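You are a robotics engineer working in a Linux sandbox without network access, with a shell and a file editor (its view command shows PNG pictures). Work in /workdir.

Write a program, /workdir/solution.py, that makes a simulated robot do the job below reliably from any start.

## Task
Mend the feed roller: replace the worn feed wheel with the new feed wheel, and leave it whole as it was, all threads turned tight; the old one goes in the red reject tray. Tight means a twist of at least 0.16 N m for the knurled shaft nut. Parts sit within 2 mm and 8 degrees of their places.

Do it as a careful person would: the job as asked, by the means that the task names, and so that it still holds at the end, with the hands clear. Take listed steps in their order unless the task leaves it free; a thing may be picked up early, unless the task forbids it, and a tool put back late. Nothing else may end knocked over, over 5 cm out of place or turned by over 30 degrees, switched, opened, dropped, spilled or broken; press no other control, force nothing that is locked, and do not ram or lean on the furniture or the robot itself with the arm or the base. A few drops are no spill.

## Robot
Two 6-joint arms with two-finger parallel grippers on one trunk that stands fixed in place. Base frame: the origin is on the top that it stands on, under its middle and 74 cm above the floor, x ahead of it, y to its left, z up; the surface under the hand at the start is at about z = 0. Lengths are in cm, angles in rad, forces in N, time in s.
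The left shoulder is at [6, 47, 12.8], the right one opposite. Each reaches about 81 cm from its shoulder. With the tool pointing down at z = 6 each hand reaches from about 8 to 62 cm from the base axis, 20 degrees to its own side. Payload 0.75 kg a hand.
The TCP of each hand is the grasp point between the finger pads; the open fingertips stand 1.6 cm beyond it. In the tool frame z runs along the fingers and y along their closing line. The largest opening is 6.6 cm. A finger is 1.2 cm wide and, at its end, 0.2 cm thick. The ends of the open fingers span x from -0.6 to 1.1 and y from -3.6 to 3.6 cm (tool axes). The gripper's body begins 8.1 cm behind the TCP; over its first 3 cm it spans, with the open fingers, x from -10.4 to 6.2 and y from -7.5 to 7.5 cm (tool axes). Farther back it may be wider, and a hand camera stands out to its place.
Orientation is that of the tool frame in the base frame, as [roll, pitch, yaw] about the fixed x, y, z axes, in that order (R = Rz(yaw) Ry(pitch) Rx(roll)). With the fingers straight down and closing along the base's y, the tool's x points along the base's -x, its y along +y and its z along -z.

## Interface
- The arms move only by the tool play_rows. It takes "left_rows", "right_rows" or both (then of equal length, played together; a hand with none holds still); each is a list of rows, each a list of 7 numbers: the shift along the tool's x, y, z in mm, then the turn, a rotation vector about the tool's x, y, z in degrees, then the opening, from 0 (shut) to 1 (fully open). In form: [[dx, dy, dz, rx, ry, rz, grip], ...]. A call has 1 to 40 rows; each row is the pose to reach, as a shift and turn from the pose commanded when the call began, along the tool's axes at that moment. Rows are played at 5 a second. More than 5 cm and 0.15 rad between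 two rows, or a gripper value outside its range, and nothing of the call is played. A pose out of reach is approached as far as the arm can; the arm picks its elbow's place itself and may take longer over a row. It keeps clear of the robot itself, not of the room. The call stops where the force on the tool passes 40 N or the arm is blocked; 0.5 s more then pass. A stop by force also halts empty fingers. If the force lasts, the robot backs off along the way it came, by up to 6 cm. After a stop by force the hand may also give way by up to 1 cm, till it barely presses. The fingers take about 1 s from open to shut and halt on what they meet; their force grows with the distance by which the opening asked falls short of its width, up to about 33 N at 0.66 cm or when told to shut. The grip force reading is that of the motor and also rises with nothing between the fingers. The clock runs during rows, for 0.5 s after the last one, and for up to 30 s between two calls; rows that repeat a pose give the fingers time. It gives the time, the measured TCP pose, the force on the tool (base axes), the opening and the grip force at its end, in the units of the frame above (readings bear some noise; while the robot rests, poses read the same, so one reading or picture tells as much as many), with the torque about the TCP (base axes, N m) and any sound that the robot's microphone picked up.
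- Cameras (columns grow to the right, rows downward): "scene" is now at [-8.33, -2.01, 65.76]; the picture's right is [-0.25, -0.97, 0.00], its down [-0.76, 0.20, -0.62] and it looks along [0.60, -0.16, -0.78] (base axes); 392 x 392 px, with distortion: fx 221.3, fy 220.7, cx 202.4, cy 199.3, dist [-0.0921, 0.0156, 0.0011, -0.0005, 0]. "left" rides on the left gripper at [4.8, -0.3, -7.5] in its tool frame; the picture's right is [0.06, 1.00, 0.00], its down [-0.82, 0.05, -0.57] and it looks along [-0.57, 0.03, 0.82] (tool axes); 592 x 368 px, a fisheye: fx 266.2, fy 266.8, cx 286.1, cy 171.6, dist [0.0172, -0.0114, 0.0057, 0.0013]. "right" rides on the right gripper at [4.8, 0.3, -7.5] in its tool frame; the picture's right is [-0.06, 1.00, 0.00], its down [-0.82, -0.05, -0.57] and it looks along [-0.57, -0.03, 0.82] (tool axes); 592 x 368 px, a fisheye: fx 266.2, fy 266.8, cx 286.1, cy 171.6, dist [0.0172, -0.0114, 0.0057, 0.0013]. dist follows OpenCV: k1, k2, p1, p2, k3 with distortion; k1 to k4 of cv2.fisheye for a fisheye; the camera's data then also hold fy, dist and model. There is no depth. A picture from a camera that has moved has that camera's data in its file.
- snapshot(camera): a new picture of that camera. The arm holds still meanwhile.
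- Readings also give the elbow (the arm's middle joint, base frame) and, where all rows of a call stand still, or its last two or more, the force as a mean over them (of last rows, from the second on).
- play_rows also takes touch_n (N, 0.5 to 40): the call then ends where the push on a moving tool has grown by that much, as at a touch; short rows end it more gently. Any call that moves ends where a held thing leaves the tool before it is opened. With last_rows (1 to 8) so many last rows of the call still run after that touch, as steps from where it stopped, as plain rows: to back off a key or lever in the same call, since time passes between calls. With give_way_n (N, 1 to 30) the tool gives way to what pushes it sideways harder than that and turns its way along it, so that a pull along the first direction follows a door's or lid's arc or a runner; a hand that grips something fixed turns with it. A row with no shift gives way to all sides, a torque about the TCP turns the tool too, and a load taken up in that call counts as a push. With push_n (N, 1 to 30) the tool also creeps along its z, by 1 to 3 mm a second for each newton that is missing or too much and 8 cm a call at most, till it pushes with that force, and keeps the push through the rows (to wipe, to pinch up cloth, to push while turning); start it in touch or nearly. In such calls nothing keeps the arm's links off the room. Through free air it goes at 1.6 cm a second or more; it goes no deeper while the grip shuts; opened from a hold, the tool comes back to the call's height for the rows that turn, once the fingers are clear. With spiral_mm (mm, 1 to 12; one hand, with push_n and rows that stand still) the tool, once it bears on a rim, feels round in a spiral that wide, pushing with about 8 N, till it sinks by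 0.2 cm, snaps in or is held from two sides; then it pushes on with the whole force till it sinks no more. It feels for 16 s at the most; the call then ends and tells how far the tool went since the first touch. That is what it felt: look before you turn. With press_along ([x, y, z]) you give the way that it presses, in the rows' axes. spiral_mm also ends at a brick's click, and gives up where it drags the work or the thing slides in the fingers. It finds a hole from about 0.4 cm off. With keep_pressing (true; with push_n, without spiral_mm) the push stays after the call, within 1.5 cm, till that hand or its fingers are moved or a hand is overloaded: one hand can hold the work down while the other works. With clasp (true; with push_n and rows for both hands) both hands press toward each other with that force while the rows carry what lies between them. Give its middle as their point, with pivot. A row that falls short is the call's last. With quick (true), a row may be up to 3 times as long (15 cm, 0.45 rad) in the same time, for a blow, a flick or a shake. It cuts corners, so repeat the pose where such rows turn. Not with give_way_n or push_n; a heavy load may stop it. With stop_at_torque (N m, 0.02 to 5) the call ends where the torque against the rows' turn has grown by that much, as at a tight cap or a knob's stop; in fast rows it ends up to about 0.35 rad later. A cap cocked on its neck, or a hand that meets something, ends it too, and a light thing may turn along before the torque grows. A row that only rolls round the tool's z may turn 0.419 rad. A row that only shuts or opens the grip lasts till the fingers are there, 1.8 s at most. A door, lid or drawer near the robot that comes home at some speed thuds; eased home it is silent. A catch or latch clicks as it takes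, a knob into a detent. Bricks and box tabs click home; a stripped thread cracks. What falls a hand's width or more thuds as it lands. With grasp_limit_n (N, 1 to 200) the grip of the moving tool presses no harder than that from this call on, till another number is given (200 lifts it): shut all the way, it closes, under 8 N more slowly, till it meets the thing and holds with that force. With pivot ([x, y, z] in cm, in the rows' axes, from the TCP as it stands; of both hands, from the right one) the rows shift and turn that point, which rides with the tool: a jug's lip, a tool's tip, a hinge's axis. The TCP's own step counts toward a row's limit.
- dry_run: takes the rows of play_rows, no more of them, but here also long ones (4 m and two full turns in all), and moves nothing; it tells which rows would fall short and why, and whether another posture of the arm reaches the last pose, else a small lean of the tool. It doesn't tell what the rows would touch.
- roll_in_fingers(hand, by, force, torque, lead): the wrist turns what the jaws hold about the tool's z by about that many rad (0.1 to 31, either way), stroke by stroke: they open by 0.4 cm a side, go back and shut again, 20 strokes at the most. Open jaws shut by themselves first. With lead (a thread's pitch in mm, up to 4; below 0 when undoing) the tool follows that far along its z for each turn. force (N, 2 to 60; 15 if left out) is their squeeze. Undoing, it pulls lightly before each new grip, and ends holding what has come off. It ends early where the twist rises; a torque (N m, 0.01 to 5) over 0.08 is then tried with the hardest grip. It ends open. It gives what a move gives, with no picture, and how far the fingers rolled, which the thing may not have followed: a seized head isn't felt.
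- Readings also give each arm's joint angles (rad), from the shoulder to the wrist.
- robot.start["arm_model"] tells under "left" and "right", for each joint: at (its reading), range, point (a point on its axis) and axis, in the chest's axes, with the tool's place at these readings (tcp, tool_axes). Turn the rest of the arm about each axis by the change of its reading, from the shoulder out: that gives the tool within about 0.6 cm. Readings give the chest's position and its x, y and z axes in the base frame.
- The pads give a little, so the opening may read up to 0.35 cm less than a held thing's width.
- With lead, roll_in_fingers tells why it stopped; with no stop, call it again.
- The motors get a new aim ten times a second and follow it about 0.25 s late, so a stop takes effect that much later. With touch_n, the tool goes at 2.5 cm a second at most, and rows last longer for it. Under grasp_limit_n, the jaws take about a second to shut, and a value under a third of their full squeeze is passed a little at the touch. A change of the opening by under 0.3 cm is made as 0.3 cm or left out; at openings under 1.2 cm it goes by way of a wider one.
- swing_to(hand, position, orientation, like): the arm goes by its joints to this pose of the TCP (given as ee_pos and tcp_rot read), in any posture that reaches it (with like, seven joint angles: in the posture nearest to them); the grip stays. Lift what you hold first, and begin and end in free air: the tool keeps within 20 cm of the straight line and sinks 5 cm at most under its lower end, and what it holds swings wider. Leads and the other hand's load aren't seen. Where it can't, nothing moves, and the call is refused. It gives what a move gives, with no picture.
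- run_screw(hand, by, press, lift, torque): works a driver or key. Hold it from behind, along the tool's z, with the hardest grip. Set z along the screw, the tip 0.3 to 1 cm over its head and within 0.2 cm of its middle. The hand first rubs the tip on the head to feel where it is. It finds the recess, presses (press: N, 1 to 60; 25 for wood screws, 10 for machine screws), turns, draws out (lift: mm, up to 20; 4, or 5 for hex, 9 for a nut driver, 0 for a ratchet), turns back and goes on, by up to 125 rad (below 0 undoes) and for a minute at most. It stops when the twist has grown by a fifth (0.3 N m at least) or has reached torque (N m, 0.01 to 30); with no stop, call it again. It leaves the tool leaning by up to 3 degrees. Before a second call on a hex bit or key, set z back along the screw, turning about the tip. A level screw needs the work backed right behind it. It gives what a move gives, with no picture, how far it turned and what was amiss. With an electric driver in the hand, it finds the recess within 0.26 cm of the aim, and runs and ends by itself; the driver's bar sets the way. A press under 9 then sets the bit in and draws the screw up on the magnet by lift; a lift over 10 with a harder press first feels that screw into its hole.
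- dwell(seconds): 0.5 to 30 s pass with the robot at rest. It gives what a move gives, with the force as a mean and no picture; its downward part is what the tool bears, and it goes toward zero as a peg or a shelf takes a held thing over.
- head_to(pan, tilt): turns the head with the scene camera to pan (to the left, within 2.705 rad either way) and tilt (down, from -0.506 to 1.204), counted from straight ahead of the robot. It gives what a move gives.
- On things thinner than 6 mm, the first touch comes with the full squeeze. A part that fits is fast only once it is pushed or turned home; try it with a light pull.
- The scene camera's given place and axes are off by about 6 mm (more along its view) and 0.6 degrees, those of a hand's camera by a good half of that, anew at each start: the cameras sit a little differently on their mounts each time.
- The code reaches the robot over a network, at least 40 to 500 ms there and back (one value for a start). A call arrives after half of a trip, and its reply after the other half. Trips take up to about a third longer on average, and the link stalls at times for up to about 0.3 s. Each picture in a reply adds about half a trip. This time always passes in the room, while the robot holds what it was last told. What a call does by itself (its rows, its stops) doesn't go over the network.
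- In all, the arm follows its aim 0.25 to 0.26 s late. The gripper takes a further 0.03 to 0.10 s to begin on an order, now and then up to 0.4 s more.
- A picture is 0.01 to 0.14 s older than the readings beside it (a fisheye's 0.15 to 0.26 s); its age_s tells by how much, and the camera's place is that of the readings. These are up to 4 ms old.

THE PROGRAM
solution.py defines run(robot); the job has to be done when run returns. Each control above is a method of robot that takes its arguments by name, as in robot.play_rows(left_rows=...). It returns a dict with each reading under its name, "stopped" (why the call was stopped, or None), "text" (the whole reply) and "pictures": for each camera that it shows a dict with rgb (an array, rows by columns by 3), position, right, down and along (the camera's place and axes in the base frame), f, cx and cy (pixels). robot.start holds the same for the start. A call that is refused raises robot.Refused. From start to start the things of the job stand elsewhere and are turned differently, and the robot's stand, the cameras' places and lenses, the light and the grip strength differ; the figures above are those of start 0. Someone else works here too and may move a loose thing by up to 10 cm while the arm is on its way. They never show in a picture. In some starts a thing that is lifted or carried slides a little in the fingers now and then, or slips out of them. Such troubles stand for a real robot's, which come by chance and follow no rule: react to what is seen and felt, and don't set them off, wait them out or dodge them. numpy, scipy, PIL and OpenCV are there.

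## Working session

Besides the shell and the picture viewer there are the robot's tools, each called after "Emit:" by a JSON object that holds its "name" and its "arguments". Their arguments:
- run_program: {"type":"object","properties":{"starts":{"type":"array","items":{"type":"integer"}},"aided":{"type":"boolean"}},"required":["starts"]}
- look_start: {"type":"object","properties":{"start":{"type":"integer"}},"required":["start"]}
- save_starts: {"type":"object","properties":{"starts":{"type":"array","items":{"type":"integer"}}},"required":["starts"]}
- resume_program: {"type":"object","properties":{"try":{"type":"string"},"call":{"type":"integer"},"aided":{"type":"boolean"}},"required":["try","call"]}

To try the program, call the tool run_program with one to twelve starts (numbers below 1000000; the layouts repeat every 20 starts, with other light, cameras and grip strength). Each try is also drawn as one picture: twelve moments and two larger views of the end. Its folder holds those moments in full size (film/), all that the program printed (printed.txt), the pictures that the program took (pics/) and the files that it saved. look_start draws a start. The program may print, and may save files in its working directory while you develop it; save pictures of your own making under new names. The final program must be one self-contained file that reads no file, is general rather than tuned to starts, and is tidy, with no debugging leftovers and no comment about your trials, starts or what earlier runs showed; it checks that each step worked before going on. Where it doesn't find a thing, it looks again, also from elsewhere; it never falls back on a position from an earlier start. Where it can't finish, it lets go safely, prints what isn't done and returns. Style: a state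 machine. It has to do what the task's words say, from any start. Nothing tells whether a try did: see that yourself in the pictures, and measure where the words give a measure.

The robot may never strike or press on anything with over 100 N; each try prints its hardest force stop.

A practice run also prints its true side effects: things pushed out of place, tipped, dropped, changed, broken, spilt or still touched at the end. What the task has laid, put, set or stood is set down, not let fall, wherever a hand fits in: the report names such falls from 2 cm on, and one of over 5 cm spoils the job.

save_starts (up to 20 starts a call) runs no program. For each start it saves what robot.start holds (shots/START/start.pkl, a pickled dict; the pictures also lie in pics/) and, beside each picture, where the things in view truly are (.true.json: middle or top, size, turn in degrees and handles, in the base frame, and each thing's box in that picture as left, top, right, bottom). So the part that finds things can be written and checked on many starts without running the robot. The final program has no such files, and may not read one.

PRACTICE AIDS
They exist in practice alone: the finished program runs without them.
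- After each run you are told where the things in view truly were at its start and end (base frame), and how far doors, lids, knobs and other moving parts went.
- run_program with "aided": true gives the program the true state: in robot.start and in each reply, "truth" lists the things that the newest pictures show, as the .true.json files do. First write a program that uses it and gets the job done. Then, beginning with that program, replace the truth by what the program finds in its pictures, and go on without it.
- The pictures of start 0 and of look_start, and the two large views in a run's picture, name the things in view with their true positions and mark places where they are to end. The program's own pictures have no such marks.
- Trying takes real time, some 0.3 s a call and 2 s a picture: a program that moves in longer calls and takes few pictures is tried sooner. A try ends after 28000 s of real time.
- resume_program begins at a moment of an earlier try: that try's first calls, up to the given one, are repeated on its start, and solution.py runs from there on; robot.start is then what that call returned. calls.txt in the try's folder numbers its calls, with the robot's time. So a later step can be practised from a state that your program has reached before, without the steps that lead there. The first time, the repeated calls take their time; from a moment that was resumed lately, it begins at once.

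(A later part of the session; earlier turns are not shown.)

```bash
cd /workdir; cat dev/vis.py dev/core0.py dev/tail.py dev/mk.sh dev/mont.py
```

```text
import numpy as np, cv2
from scipy.ndimage import map_coordinates
from kin import rot
from cam import projc
Z=np.array([0.,0,1])
def unit(v): return v/np.maximum(np.linalg.norm(v,axis=-1,keepdims=True),1e-12)
def sig(x): return 1/(1+np.exp(-np.clip(x,-30,30)))
class View:
    def __init__(s,pic,wood=None):
        s.pic=pic; rgb=pic['rgb'].astype(np.float32); s.rgb=rgb
        l=np.log(cv2.GaussianBlur(rgb,(0,0),0.7)+4); a=l[...,0]-l[...,1]; b=l[...,1]-l[...,2]; v=l.mean(-1)
        if wood is None:
            m=(abs(a-0.11)<0.13)&(abs(b-0.27)<0.12)&(v>4.3)
            wood=np.array([np.median(a[m]),np.median(b[m]),np.median(v[m])])
        s.wood=wood; s.a=a-wood[0]; s.b=b-wood[1]; s.v=v-wood[2]; s.maps={}
    def map(s,name):
        if name not in s.maps:
            a,b,v=s.a,s.b,s.v
            if name=='blue': m=sig((-(a+b)-0.58)/0.06)*sig((v+1.9)/0.1)
            elif name=='orange': m=sig((a-0.28)/0.04)*sig((b-0.2)/0.06)
            elif name=='gold': m=sig((0.28-a)/0.04)*sig((b-0.25)/0.05)
            elif name=='red': m=sig((a-0.45)/0.06)*sig((0.2-b)/0.06)
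            elif name=='black': m=sig((-v-1.0)/0.12)*sig((0.2-np.hypot(a+0.12,b+0.26))/0.04)
            elif name=='grey': m=sig((v+1.1)/0.12)*sig((0.17-np.hypot(a+0.12,b+0.26))/0.04)
            elif name=='brown': m=sig((-v-0.4)/0.1)*sig((0.17-np.hypot(a-0.15,b+0.05))/0.04)
            s.maps[name]=m.astype(np.float32)
        return s.maps[name]
def sample(img,uv):
    return cv2.remap(img,uv[...,0].astype(np.float32),uv[...,1].astype(np.float32),cv2.INTER_LINEAR,borderMode=cv2.BORDER_REPLICATE)
class Cyl:
    def __init__(s,r,z0,z1,mat,rho=0.0,c=(0,0),use=True,n=48,tag=''):
        s.r,s.z0,s.z1,s.mat,s.rho,s.c,s.use,s.n,s.tag=r,z0,z1,mat,rho,np.array([c[0],c[1],0.]),use,n,tag
    def outline(s,C):
        a=np.arange(s.n)*2*np.pi/s.n; N=np.stack([np.cos(a),np.sin(a),0*a],1); T=np.cross(Z,N); r=s.r-s.rho
        P=np.vstack([s.c+r*N+Z*(s.z1-s.rho),s.c+r*N+Z*(s.z0+s.rho)]); n2=np.repeat([Z,-Z],s.n,0)
        M,ok=rim_normal(P,np.vstack([N,N]),n2,C)
        d=(C-s.c)[:2]; D=np.hypot(*d); h=np.arccos(min(1,s.r/max(D,1e-6))); ph=np.arctan2(d[1],d[0])
        k=max(2,int(round((s.z1-s.z0)/0.4))); zz=np.tile(s.z0+(s.z1-s.z0)*(np.arange(k)+0.5)/k,2); a=np.repeat([ph+h,ph-h],k)
        N=np.stack([np.cos(a),np.sin(a),0*a],1)
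        return np.vstack([P+s.rho*M,s.c+s.r*N+zz[:,None]*Z]),np.vstack([M,N]),np.r_[ok,np.full(2*k,D>s.r)]
    def hit(s,C,D):
        o=C-s.c; A=np.maximum(D[:,0]**2+D[:,1]**2,1e-12); B=o[0]*D[:,0]+o[1]*D[:,1]; q=B*B-A*(o[0]**2+o[1]**2-s.r**2)
        w=np.sqrt(np.maximum(q,0)); dz=np.where(abs(D[:,2])<1e-9,1e-9,D[:,2]); t0=(s.z0-o[2])/dz; t1=(s.z1-o[2])/dz
        lo=np.maximum((-B-w)/A,np.minimum(t0,t1)); hi=np.minimum((-B+w)/A,np.maximum(t0,t1))
        return np.where((q>0)&(lo<hi)&(lo>0),lo,np.inf)
class Prism:
    def __init__(s,xy,z0,z1,mat,rho=0.0,use=True,n=10,tag=''):
        xy=np.array(xy,float); s.V=np.c_[xy,np.zeros(len(xy))]; s.z0,s.z1,s.mat,s.rho,s.use,s.n,s.tag=z0,z1,mat,rho,use,n,tag
        s.N=unit(np.cross(np.roll(s.V,-1,0)-s.V,Z))
    def outline(s,C):
        Np=np.roll(s.N,1,0); V=s.V-s.rho*(s.N+Np)/(1+(s.N*Np).sum(1))[:,None]; E=np.roll(V,-1,0)-V; m=len(V)
        f=(np.arange(s.n)+1)/(s.n+1); ring=(V[:,None]+f[None,:,None]*E[:,None]).reshape(-1,3); Nr=np.repeat(s.N,s.n,0)
        k=max(1,int(round((s.z1-s.z0)/0.6))); zz=s.z0+(s.z1-s.z0)*(np.arange(k)+0.5)/k
        P=np.vstack([ring+Z*(s.z1-s.rho),ring+Z*(s.z0+s.rho),(V[:,None]+zz[None,:,None]*Z).reshape(-1,3)])
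        M,ok=rim_normal(P,np.vstack([Nr,Nr,np.repeat(s.N,k,0)]),np.vstack([np.repeat([Z,-Z],len(ring),0),np.repeat(Np,k,0)]),C)
        return P+s.rho*M,M,ok
    def hit(s,C,D):
        N=np.vstack([s.N,Z,-Z]); off=np.r_[(s.N*s.V).sum(1),s.z1,-s.z0]-N@C; den=D@N.T; den=np.where(abs(den)<1e-9,1e-9,den); t=off/den
        lo=np.where(den<0,t,-np.inf).max(1); hi=np.where(den>0,t,np.inf).min(1)
        return np.where((lo<hi)&(lo>0),lo,np.inf)
def rim_normal(P,n1,n2,C):
    v=C-P; d1=(n1*v).sum(1); d2=(n2*v).sum(1)
    return unit(n1*abs(d2)[:,None]+n2*abs(d1)[:,None]),d1*d2<0
def rect(x0,x1,y0,y1): return [(x0,y0),(x1,y0),(x1,y1),(x0,y1)]
def outline(solids,C):
    L=[s.outline(C) for s in solids]
    return np.vstack([l[0] for l in L]),np.vstack([l[1] for l in L]),np.concatenate([l[2]&s.use for l,s in zip(L,solids)]),np.concatenate([np.full(len(l[0]),i) for i,l in enumerate(L)])
def visible(solids,C,P,M,ok,idx,px=2.0/266):
    sel=np.nonzero(ok)[0]; P=P[sel];M=M[sel]; dist=np.linalg.norm(P-C,axis=1)[:,None]
    Din=unit(P-M*dist*px-C); Dout=unit(P+M*dist*px-C)
    Ti=np.array([s.hit(C,Din) for s in solids]); To=np.array([s.hit(C,Dout) for s in solids])
    mats=np.array([s.mat for s in solids]+['bg'])
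    mi=mats[np.where(np.isfinite(Ti.min(0)),Ti.argmin(0),-1)]; mo=mats[np.where(np.isfinite(To.min(0)),To.argmin(0),-1)]
    good=(Ti.argmin(0)==idx[sel])&np.isfinite(Ti.min(0))&(mo!=mi)&(To.min(0)>dist[:,0]-0.6)
    return sel[good],mi[good],mo[good]
def image_edges(pic,pose,P,M):
    R,t=pose; X=(P-t)@R; uv=projc(pic,X); Mc=M@R; e=1e-3
    Tc=np.cross(Mc,unit(X)); tn=unit(projc(pic,X+e*Tc)-uv); n=np.stack([tn[:,1],-tn[:,0]],1)
    n*=np.sign(((projc(pic,X+e*Mc)-uv)*n).sum(1))[:,None]
    return X,uv,n
def measure(view,uv,n,mats,reach):
    S=np.arange(-reach-4,reach+4.01,0.5); pts=uv[:,None]+S[None,:,None]*n[:,None]
    prof=np.zeros(pts.shape[:2],np.float32)
    for m in set(mats): prof[mats==m]=sample(view.map(m),pts[mats==m])
    c=np.c_[np.zeros(len(uv)),np.cumsum(prof,1)]; k=np.arange(8,len(S)-8)
    score=(c[:,k]-c[:,k-6])/6-(c[:,k+7]-c[:,k+1])/6
    j=(score*np.exp(-0.35*(S[k]/max(reach,1))**2)).argmax(1); rows=np.arange(len(uv)); d=S[k][j]; q=score[rows,j]
    F=np.arange(-3,3.01,0.5)
    for _ in range(2):
        col=sample(view.rgb,uv[:,None]+(d[:,None]+F)[...,None]*n[:,None]); ci=col[:,:3].mean(1); co=col[:,-3:].mean(1); w=co-ci
        f=((col-ci[:,None])*w[:,None]).sum(-1)/np.maximum((w*w).sum(-1),1e-6)[:,None]
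        d=d+np.clip((0.5-f[:,2:-2]).sum(1)*0.5,-1.5,1.5)
    h,wd=view.a.shape; e=uv+d[:,None]*n
    ok=(q>0.45)&(e[:,0]>4)&(e[:,0]<wd-5)&(e[:,1]>4)&(e[:,1]<h-5)
    if getattr(view,'mask',None) is not None: ok&=sample(view.mask,e[:,None])[:,0]<0.5
    return d,ok
def pose_jac(pic,X,uv,n):
    e=1e-4; G=np.stack([((projc(pic,X+e*np.eye(3)[k])-uv)*n).sum(1)/e for k in range(3)],1)
    return np.c_[-G,np.cross(G,X)]
def step(pose,x):
    R,t=pose; return R@rot(x[3:]),t+R@x[:3]
def diff(a,b):
    from scipy.spatial.transform import Rotation as Rot
    return np.r_[b[0].T@(a[1]-b[1]),Rot.from_matrix(b[0].T@a[0]).as_rotvec()]
def fit(view,solids,pose,info,reaches=(24,16,10,6,3,2,2)):
    prior=pose; pic=view.pic
    for reach in reaches:
        P,M,ok,idx=outline(solids,pose[1]); sel,mi,mo=visible(solids,pose[1],P,M,ok,idx)
        X,uv,n=image_edges(pic,pose,P[sel],M[sel]); d,good=measure(view,uv,n,mi,reach)
        J=pose_jac(pic,X,uv,n)[good]; r=d[good]; x=np.zeros(6); x0=diff(pose,prior)
        for c in (reach/2+0.3,reach/4+0.3,reach/6+0.2,reach/8+0.2):
            w=1/(1+((r-J@x)/c)**2)**2/(0.5+reach/4)**2; H=J.T@(J*w[:,None])
            x=np.linalg.solve(H+info,J.T@(w*r)-info@x0)
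        pose=step(pose,x)
    res=r-J@x
    return pose,dict(H=H,res=res,sel=sel[good],idx=idx[sel][good],e=(uv+d[:,None]*n)[good],n=n[good],uv=uv,good=good,w=w)
def show(view,info,S=3,box=None):
    img=(255*(view.rgb/255)**0.7).astype(np.uint8); img=cv2.resize(img,None,fx=S,fy=S,interpolation=cv2.INTER_CUBIC)
    for p in info['uv']: cv2.circle(img,tuple(np.round(((p+0.5)*S-0.5)*16).astype(int)),16,(0,255,0),-1,cv2.LINE_AA,4)
    for p,r in zip(info['e'],info['res']): 
        if abs(r)>0.6: cv2.circle(img,tuple(np.round(((p+0.5)*S-0.5)*16).astype(int)),20,(255,0,255),-1,cv2.LINE_AA,4)
    if box is not None: img=img[box[1]*S:box[3]*S,box[0]*S:box[2]*S]
    return img
def campose(pic): 
    from scipy.spatial.transform import Rotation as Rot
    return Rot.from_matrix(np.stack([pic['right'],pic['down'],pic['along']],1)).as_matrix(),np.array(pic['position'],float)
import math, pickle, time
import cv2, numpy as np
from scipy.spatial.transform import Rotation as Rot
from scipy.optimize import least_squares
np.set_printoptions(precision=3,suppress=True,linewidth=220)
def down(yaw=0.0,pitch=0.0):
    return rot([0,0,math.radians(yaw)])@np.diag([-1.,1,-1])@rot([0,math.radians(pitch),0])
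def rvec(R): return Rot.from_matrix(R).as_rotvec()
BASE=[Prism(rect(-3.93,3.93,-4.235,4.235),0,1.2,'blue',0.15),Prism(rect(-1.175,1.175,-6.68,6.68),0,0.8,'blue',0.05,n=14),Cyl(2.3,1.2,3.3,'blue',0.1,use=False),Cyl(1.75,3.3,4.4,'grey',use=False),
 Cyl(2.497,4.41,6.7,'orange',0.2),Cyl(1.5,6.8,8.4,'black',use=False),Cyl(2.45,8.4,10.8,'brown',use=False),Cyl(1.5,10.8,12.4,'black',use=False),Cyl(2.497,12.41,14.7,'orange',0.2),
 Cyl(1.75,14.8,16,'grey',use=False),Cyl(2.85,16,16.4,'black',use=False),Cyl(1.5,16,17.6,'black',use=False),Cyl(1.492,17.595,18.98,'gold',0.05)]
PLAY=np.array([3,18,7,2.5,5,4])*1e-3; SAG=np.array([0,-10,1,0,-2,0])*1e-3
class Arm:
    def __init__(s,robot):
        s.n=0; s.r=robot; st=robot.start; s.log=[('start',{},st)]; s.K=Kin(st); s.take(st)
        s.cp,s.cR=s.rp,s.rR; s.g=st['right_width']/6.6 if st['right_width']<6.4 else 1.0
        s.x=np.zeros(15); s.views=[]; s.dir=np.zeros(6); s.qd=s.q.copy(); s.bias=np.zeros(6)
        s.Rm=rot([-0.4695,-0.4975,1.5755]); s.tm=np.array([4.785,0.31,-7.42])
    def take(s,o):
        s.last=o; s.rp=np.array(o['right_ee_pos']); s.rR=Rot.from_euler('xyz',o['right_tcp_rot']).as_matrix()
        s.q=s.K.ik(s.rp,s.rR,np.array(o['right_joint angles'])[JI])
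    def call(s,name,**k):
        o=getattr(s.r,name)(**k); s.n+=1; s.log.append((name,k,o))
        if 'right_ee_pos' in o: s.take(o)
        return o
    def pose(s,q=None): return s.K.fk((s.q if q is None else q)+s.x[:6])
    def ik(s,p,R,q): return s.K.ik(p,R,q+s.x[:6])-s.x[:6]
    def cam(s,q,x=None):
        x=s.x if x is None else x; p,R=s.K.fk(q+x[:6]); return step((R@s.Rm,p+R@s.tm),x[6:12])
    def play(s,qs,g=None,**k):
        g=s.g if g is None else g; rows=[]
        for q in qs:
            p,R=s.K.fk(q); rows.append([float(v) for v in (*(s.cR.T@(p-s.cp)*10),*np.degrees(rvec(s.cR.T@R)),g)])
        o=s.call('play_rows',right_rows=rows,**k); s.cp,s.cR,s.g=p,R,g; s.qc=q
        if o['stopped']: s.resync()
        return o
    def resync(s): s.cp,s.cR=s.rp,s.rR; s.qc=s.q.copy(); s.qd=s.q.copy(); s.dir=np.zeros(6); s.bias[:]=0
    def go(s,p,R,g=None,step=2.5,astep=0.11,hold=0,**k):
        p0,R0=s.pose(s.qd); w=rvec(R@R0.T)
        if abs(s.qd[5]-w[2]+math.atan2(p[1]+47,p[0]-6)-math.atan2(p0[1]+47,p0[0]-6))>3.1: w=w-2*np.pi*unit(w)
        n=int(max(1,math.ceil(np.linalg.norm(p-p0)/step),math.ceil(np.linalg.norm(w)/astep))); qs=[]; q=s.qd
        for i in range(1,n+1):
            q2=s.ik(p0+(p-p0)*i/n,rot(w*i/n)@R0,q); d=q2-q; s.dir=np.clip(s.dir+d/0.002,-1,1); q=q2; qs.append(q+SAG+PLAY*s.dir)
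        s.qd=q; s.bias[:]=0; assert abs(q[5])<3.04
        while len(qs)+hold>40:
            o=s.play(qs[:30],g,**k); qs=qs[30:]
            if o['stopped']: return o
        return s.play(qs+[qs[-1]]*hold,g,**k)
    def settle(s,p,R,tol=0.07,n=6,verbose=False):
        qt=s.ik(p,R,s.q); s.qd=qt
        for i in range(n):
            p1,R1=s.pose(); ep=np.linalg.norm(p1-p); ea=np.linalg.norm(rvec(R1@R.T))
            if verbose: print('   settle',(p1-p).round(2),(1000*(qt-s.q)).round(1),(1000*(s.qc-s.q)).round(1))
            if ep<tol and ea<0.012: break
            e=qt-s.q; lead=s.qc-s.q-SAG; mv=abs(e)>np.array([0.8,0.8,0.8,2,2,2])*1e-3
            lead=np.where(e>0,np.maximum(lead,0.7*PLAY),np.minimum(lead,-0.7*PLAY))
            s.play([np.where(mv,qt+SAG+lead,s.qc)]); s.dir=np.where(mv,np.sign(e),s.dir)
        return i
    def rest(s):
        for _ in range(6):
            q=s.q; s.call('dwell',seconds=0.5)
            if abs(s.q-q).max()<0.004: break
    def snap(s):
        pic=s.call('snapshot',camera='right')['pictures']['right']; R,t=campose(pic); R=R@s.Rm.T
        v=View(pic); v.q=s.K.ik(t-R@s.tm,R,s.q); return v
    def rel(s,pose,x=None):
        x=s.x if x is None else x; Rz=rot([0,0,-x[14]]); return Rz@pose[0],Rz@(pose[1]-[s.c0[0]+x[12],s.c0[1]+x[13],0])
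    def centre(s): return np.array([s.c0[0]+s.x[12],s.c0[1]+s.x[13],0])
    def sight(s,v,solids):
        first=len(s.views)<3
        pose,inf=fit(v,solids,s.rel(s.cam(v.q)),np.diag([1,1,1,300,300,300.]),(24,16,10,6,3,2,2) if first else (10,6,3,2,2))
        L=np.linalg.cholesky(np.linalg.inv(np.linalg.inv(inf['H']+1e-3*np.eye(6))+np.diag([.02,.02,.02,.001,.001,.001])**2)).T
        s.views.append((v.q,pose,L))
        def res(x): return np.r_[np.concatenate([L@diff(s.rel(s.cam(q,x),x),P) for q,P,L in s.views]),x[:6]/np.array([.01,.015,.015,.04,.04,.04]),x[6:9]/0.35,x[9:12]/0.008,x[12:14]/1,x[14]/0.1]
        r=least_squares(res,s.x,loss='soft_l1',f_scale=2); s.x=r.x
        if len(s.views)>6: print('sight',len(inf['res']),np.median(abs(inf['res'])).round(2),'chi',round(2*r.cost/6/len(s.views),2),s.x)
    def say(s,tag=''):
        o=s.last; p,R=s.pose(); print(tag,'t',o['time'],'p',(p-s.centre()).round(2),'tilt',np.degrees(R[:2,2]).round(1),'F',o['right_wrist_force'],'M',o['right_moment'],'w',o['right_width'],o['right_finger_force'],o['stopped'],{k:v for k,v in o.items() if not k.startswith(('left','right','chest','head','time','text','truth','pictures','stopped'))})
    def ck(s):
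        pickle.dump({k:v for k,v in s.__dict__.items() if k not in('r','log')},open(f'ck_{s.n}.pkl','wb')); print('checkpoint',s.n)
    def truth(s,*names):
        T=[o['truth'] for n,k,o in s.log if 'truth' in o][-1]
        print('   truth',[(t['name'][:9],t['centre'],t['yaw'],t['tilt']) for t in T if any(n in t['name'] for n in names) and 'centre' in t])
    def roll(s,da,dz=0,rate=0.3,px=0.25,**k):
        n=int(math.ceil(abs(da)/rate)); pv=np.array([px,0,0]); sh=lambda f: pv-rot([0,0,da*f])@pv+[0,0,-dz*f]
        rows=[[*map(float,10*sh(i/n)),0,0,math.degrees(da)*i/n,s.g] for i in range(1,n+1)]
        o=s.call('play_rows',right_rows=rows,**k)
        if o['stopped']: s.resync(); s.qc=s.q.copy(); return o
        s.cp=s.cp+s.cR@sh(1); s.cR=s.cR@rot([0,0,da]); e=np.array([0,0,0,0,0,da]); qc=s.K.ik(s.cp,s.cR,s.qc+e); s.qd=s.qd+qc-s.qc; s.qc=qc
        return o
    def at(s,p,R): return np.array(p)-R@[0.25,0,0],R
    def brief(s,tag='',name=None):
        o=s.last; p,R=s.pose(); p=p+R@[0.25,0,0]
        print(tag,(p-s.centre()).round(2),np.degrees(R[:2,2]).round(1),'q5',s.q[5].round(2),'F',o['right_wrist_force'],'Mz',o['right_moment'][2],'w',o['right_width'],(o['stopped'] or '')[:70],o.get('sound',''),[(t['centre'],t['yaw'],t['tilt']) for t in o['truth'] if name and name in t['name'] and 'centre' in t])
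    def grip(s,g,n=2,**k):
        s.g=g; return s.call('play_rows',right_rows=[[0,0,0,0,0,0,g]]*n,**k)
    def save(s): pickle.dump(s.log,open('log.pkl','wb'))
def calibrate(a):
    for d,z,yaw in [(7,26,0),(9,18,0),(7,24,-40),(3,27,45),(7,24,100),(8,19,45),(2,24,10)]:
        c=a.centre(); a.go(c+[-d*math.cos(math.radians(yaw)),-d*math.sin(math.radians(yaw)),z],down(yaw),hold=1); a.rest(); a.sight(a.snap(),BASE)

def resume(robot,run,n):
    a=Arm.__new__(Arm); a.__dict__.update(pickle.load(open(f'/workdir/runs/{run}/ck_{n}.pkl','rb'))); a.r=robot; a.log=[]; return a
import sys as _s, types as _t
_m=_t.ModuleType('sol'); _m.__dict__.update(globals()); _s.modules['sol']=_m
for _v in list(globals().values()):
    if isinstance(_v,type) and _v.__module__==__name__: _v.__module__='sol'
#!/bin/bash
cd /workdir; cat dev/kin.py dev/cam.py dev/vis.py dev/core0.py "$@" dev/tail.py | grep -v '^from kin\|^from cam' > solution.py
import sys,glob
from PIL import Image, ImageDraw
def mont(files,out,n=3,scale=1.0,crop=None):
    ims=[Image.open(f).convert('RGB') for f in files]
    if crop: ims=[i.crop(crop) for i in ims]
    w=int(max(i.width for i in ims)*scale); h=int(max(i.height for i in ims)*scale)
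    M=Image.new('RGB',(w*n,h*((len(ims)+n-1)//n)))
    for k,(im,f) in enumerate(zip(ims,files)):
        im=im.resize((int(im.width*scale),int(im.height*scale)),Image.BICUBIC)
        ImageDraw.Draw(im).text((3,3),f.split('/')[-1][:-4],fill=(0,255,0))
        M.paste(im,((k%n)*w,(k//n)*h))
    M.save(out)
if __name__=='__main__':
    import argparse
    p=argparse.ArgumentParser(); p.add_argument('f',nargs='+'); p.add_argument('-o',default='/tmp/a.png'); p.add_argument('-n',type=int,default=3); p.add_argument('-s',type=float,default=1); p.add_argument('-c',default=None)
    a=p.parse_args(); mont(a.f,a.o,a.n,a.s,tuple(map(int,a.c.split(','))) if a.c else None)
```

```bash
cd /workdir; cat dev/e9.py; ls runs/014_start0 runs/014_start0/pics; cat runs/014_start0/printed.txt | tail -80
```

```text
def place(a,xy,z,yaw,name,g):
    a.go(*a.at([xy[0],xy[1],23.5],down(yaw)))
    a.go(*a.at([xy[0],xy[1],z+1.5],down(yaw)),hold=1); a.snap()
    P=a.at([xy[0],xy[1],z-1.0],down(yaw)); a.go(*P,step=0.3,touch_n=4); a.brief('down',name)
    a.grip(g); a.go(*a.at([xy[0],xy[1],8],down(yaw))); a.snap(); a.go(*a.at([xy[0],xy[1],24],down(yaw)),1.0)
def run(robot):
    a=resume(robot,'013_start0',156); c=a.centre()
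    try:
        p,R=a.K.fk(a.qd); o=a.call('swing_to',hand='right',position=[float(v) for v in p],orientation=[float(v) for v in Rot.from_matrix(R).as_euler('xyz')]); a.cp,a.cR=p,R; a.qc=a.qd.copy(); print(o['time'],a.rp-p,o['stopped'])
        for N,z,g,xy,zp in [('feed',14.6,1.0,(29,-31),2.2),('spacer',12.7,0.7,(29,-4),1.9),('worn',11.1,1.0,(50.6,-1.0),3.1)]:
            a.go(*a.at(c+[0,0,22],down(0)),g); P=a.at(c+[0,0,z],down(0)); a.go(*P,step=0.7); a.settle(*P,tol=0.15); a.grip(0.0); a.brief('shut'); a.snap()
            for dz in (1.0,3,5,8):
                a.go(*a.at(c+[0,0,z+dz],down(0)),step=0.4); a.brief('lift')
            a.go(*a.at(c+[0,0,23.5],down(0)),step=0.7); a.snap()
            place(a,xy,zp,0,None,g); a.ck()
        for d,z,yaw,pitch in [(3,22.5,0,0),(7,17,0,0),(6,16,0,-35),(6,16,45,-35),(6,16,90,-30)]:
            u=np.array([math.cos(math.radians(yaw)),math.sin(math.radians(yaw)),0])
            a.go(c-u*(d+1)+[0,0,24],down(yaw,pitch)); a.go(c-u*d+[0,0,z],down(yaw,pitch),hold=2); a.rest(); a.snap(); a.go(c-u*(d+1)+[0,0,24],down(yaw,pitch))
        a.go(c+[-7,0,24],down(0)); a.ck()
    finally:
        a.save()
runs/014_start0:
calls.txt
ck_181.pkl
ck_203.pkl
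ck_224.pkl
ck_250.pkl
film
film.png
log.pkl
pics
printed.txt
solution.py

runs/014_start0/pics:
202_right.json
202_right.png
208_right.json
208_right.png
212_right.json
212_right.png
216_right.json
216_right.png
226_right.json
226_right.png
232_right.json
232_right.png
236_right.json
236_right.png
240_right.json
240_right.png
249_right.json
249_right.png
255_right.json
255_right.png
259_right.json
259_right.png
263_right.json
263_right.png
268_right.json
268_right.png
273_right.json
273_right.png
279_right.json
279_right.png
284_right.json
284_right.png
290_right.json
290_right.png
240.2 [-0.076 -0.046 -0.002] None
shut [-0.17 -0.08 14.32] [-0.5 -0.6] q5 0.78 F [-2.2, -1.1, 0.1] Mz 0.0 w 4.86   []
lift [-0.16 -0.08 15.09] [-0.5 -0.8] q5 0.78 F [-0.8, -0.2, -2.4] Mz -0.04 w 4.86   []
lift [-0.16 -0.05 16.82] [-0.8 -1. ] q5 0.78 F [0.1, -0.7, -3.3] Mz 0.04 w 4.86   []
lift [-0.11  0.01 18.68] [-0.7 -0.8] q5 0.78 F [-1.2, -1.4, -3.0] Mz 0.0 w 4.86   []
lift [-0.11 -0.01 21.76] [-0.8 -1. ] q5 0.78 F [-5.0, -4.0, -3.8] Mz -0.01 w 4.86   []
down [-10.75 -16.26   1.81] [-0.3 -0.3] q5 0.62 F [0.9, 0.8, 3.3] Mz 0.01 w 4.86 stopped in row 8 (right hand): the force on the tool changed by as muc  []
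checkpoint 181
shut [-0.03 -0.11 12.65] [-0.2 -0.2] q5 0.79 F [2.9, 2.7, 0.8] Mz 0.01 w 2.88   []
lift [-0.09 -0.12 13.47] [-0.6 -0.5] q5 0.79 F [-0.9, 0.3, -2.0] Mz 0.0 w 2.88   []
lift [-0.04 -0.09 15.19] [-0.9 -0.7] q5 0.79 F [0.6, -0.6, -1.7] Mz -0.02 w 2.88   []
lift [-0.04 -0.07 17.09] [-1.  -0.8] q5 0.79 F [0.0, 0.8, -2.0] Mz 0.0 w 2.88   []
lift [-0.   -0.04 20.39] [-0.8 -0.6] q5 0.79 F [-4.4, -4.5, -2.1] Mz -0.02 w 2.88   []
down [-10.82  10.98   1.83] [-0.2 -0.4] q5 1.1 F [1.3, 1.5, 1.2] Mz 0.01 w 2.88 stopped in row 7 (right hand): the force on the tool changed by as muc  []
checkpoint 203
shut [ 0.09 -0.07 11.13] [ 0.  -0.2] q5 0.78 F [2.0, 1.9, 1.7] Mz 0.02 w 4.86   []
lift [ 0.06 -0.12 11.85] [-0.5 -0.2] q5 0.77 F [1.6, 2.0, -4.6] Mz 0.03 w 4.86   []
lift [ 0.07 -0.09 13.74] [-0.7 -0.3] q5 0.78 F [2.1, 2.0, -6.0] Mz 0.03 w 4.86   []
lift [ 0.05 -0.13 15.75] [-0.4 -0. ] q5 0.78 F [1.9, 2.1, -5.0] Mz 0.01 w 4.86   []
lift [ 0.03 -0.18 19.15] [-0.4 -0. ] q5 0.78 F [0.3, -0.3, -3.7] Mz -0.05 w 4.86   []
down [ 7.25 10.16  5.74] [1.1 1.2] q5 0.83 F [7.0, 7.2, 7.7] Mz 0.0 w 4.86 stopped in row 2 (right hand): the force on the tool changed by as muc  []
checkpoint 224
checkpoint 250
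```

```bash
cd /workdir; python3 dev/mont.py runs/014_start0/pics/{202,208,212,216,226,232,236,240,249,255,259,263}_right.png -n 3 -s 1 -o /tmp/a.png; python3 dev/mont.py runs/014_start0/pics/{268,273,279,284,290}_right.png -n 2 -s 1.5 -o /tmp/b.png
```

```text
(no output)
```

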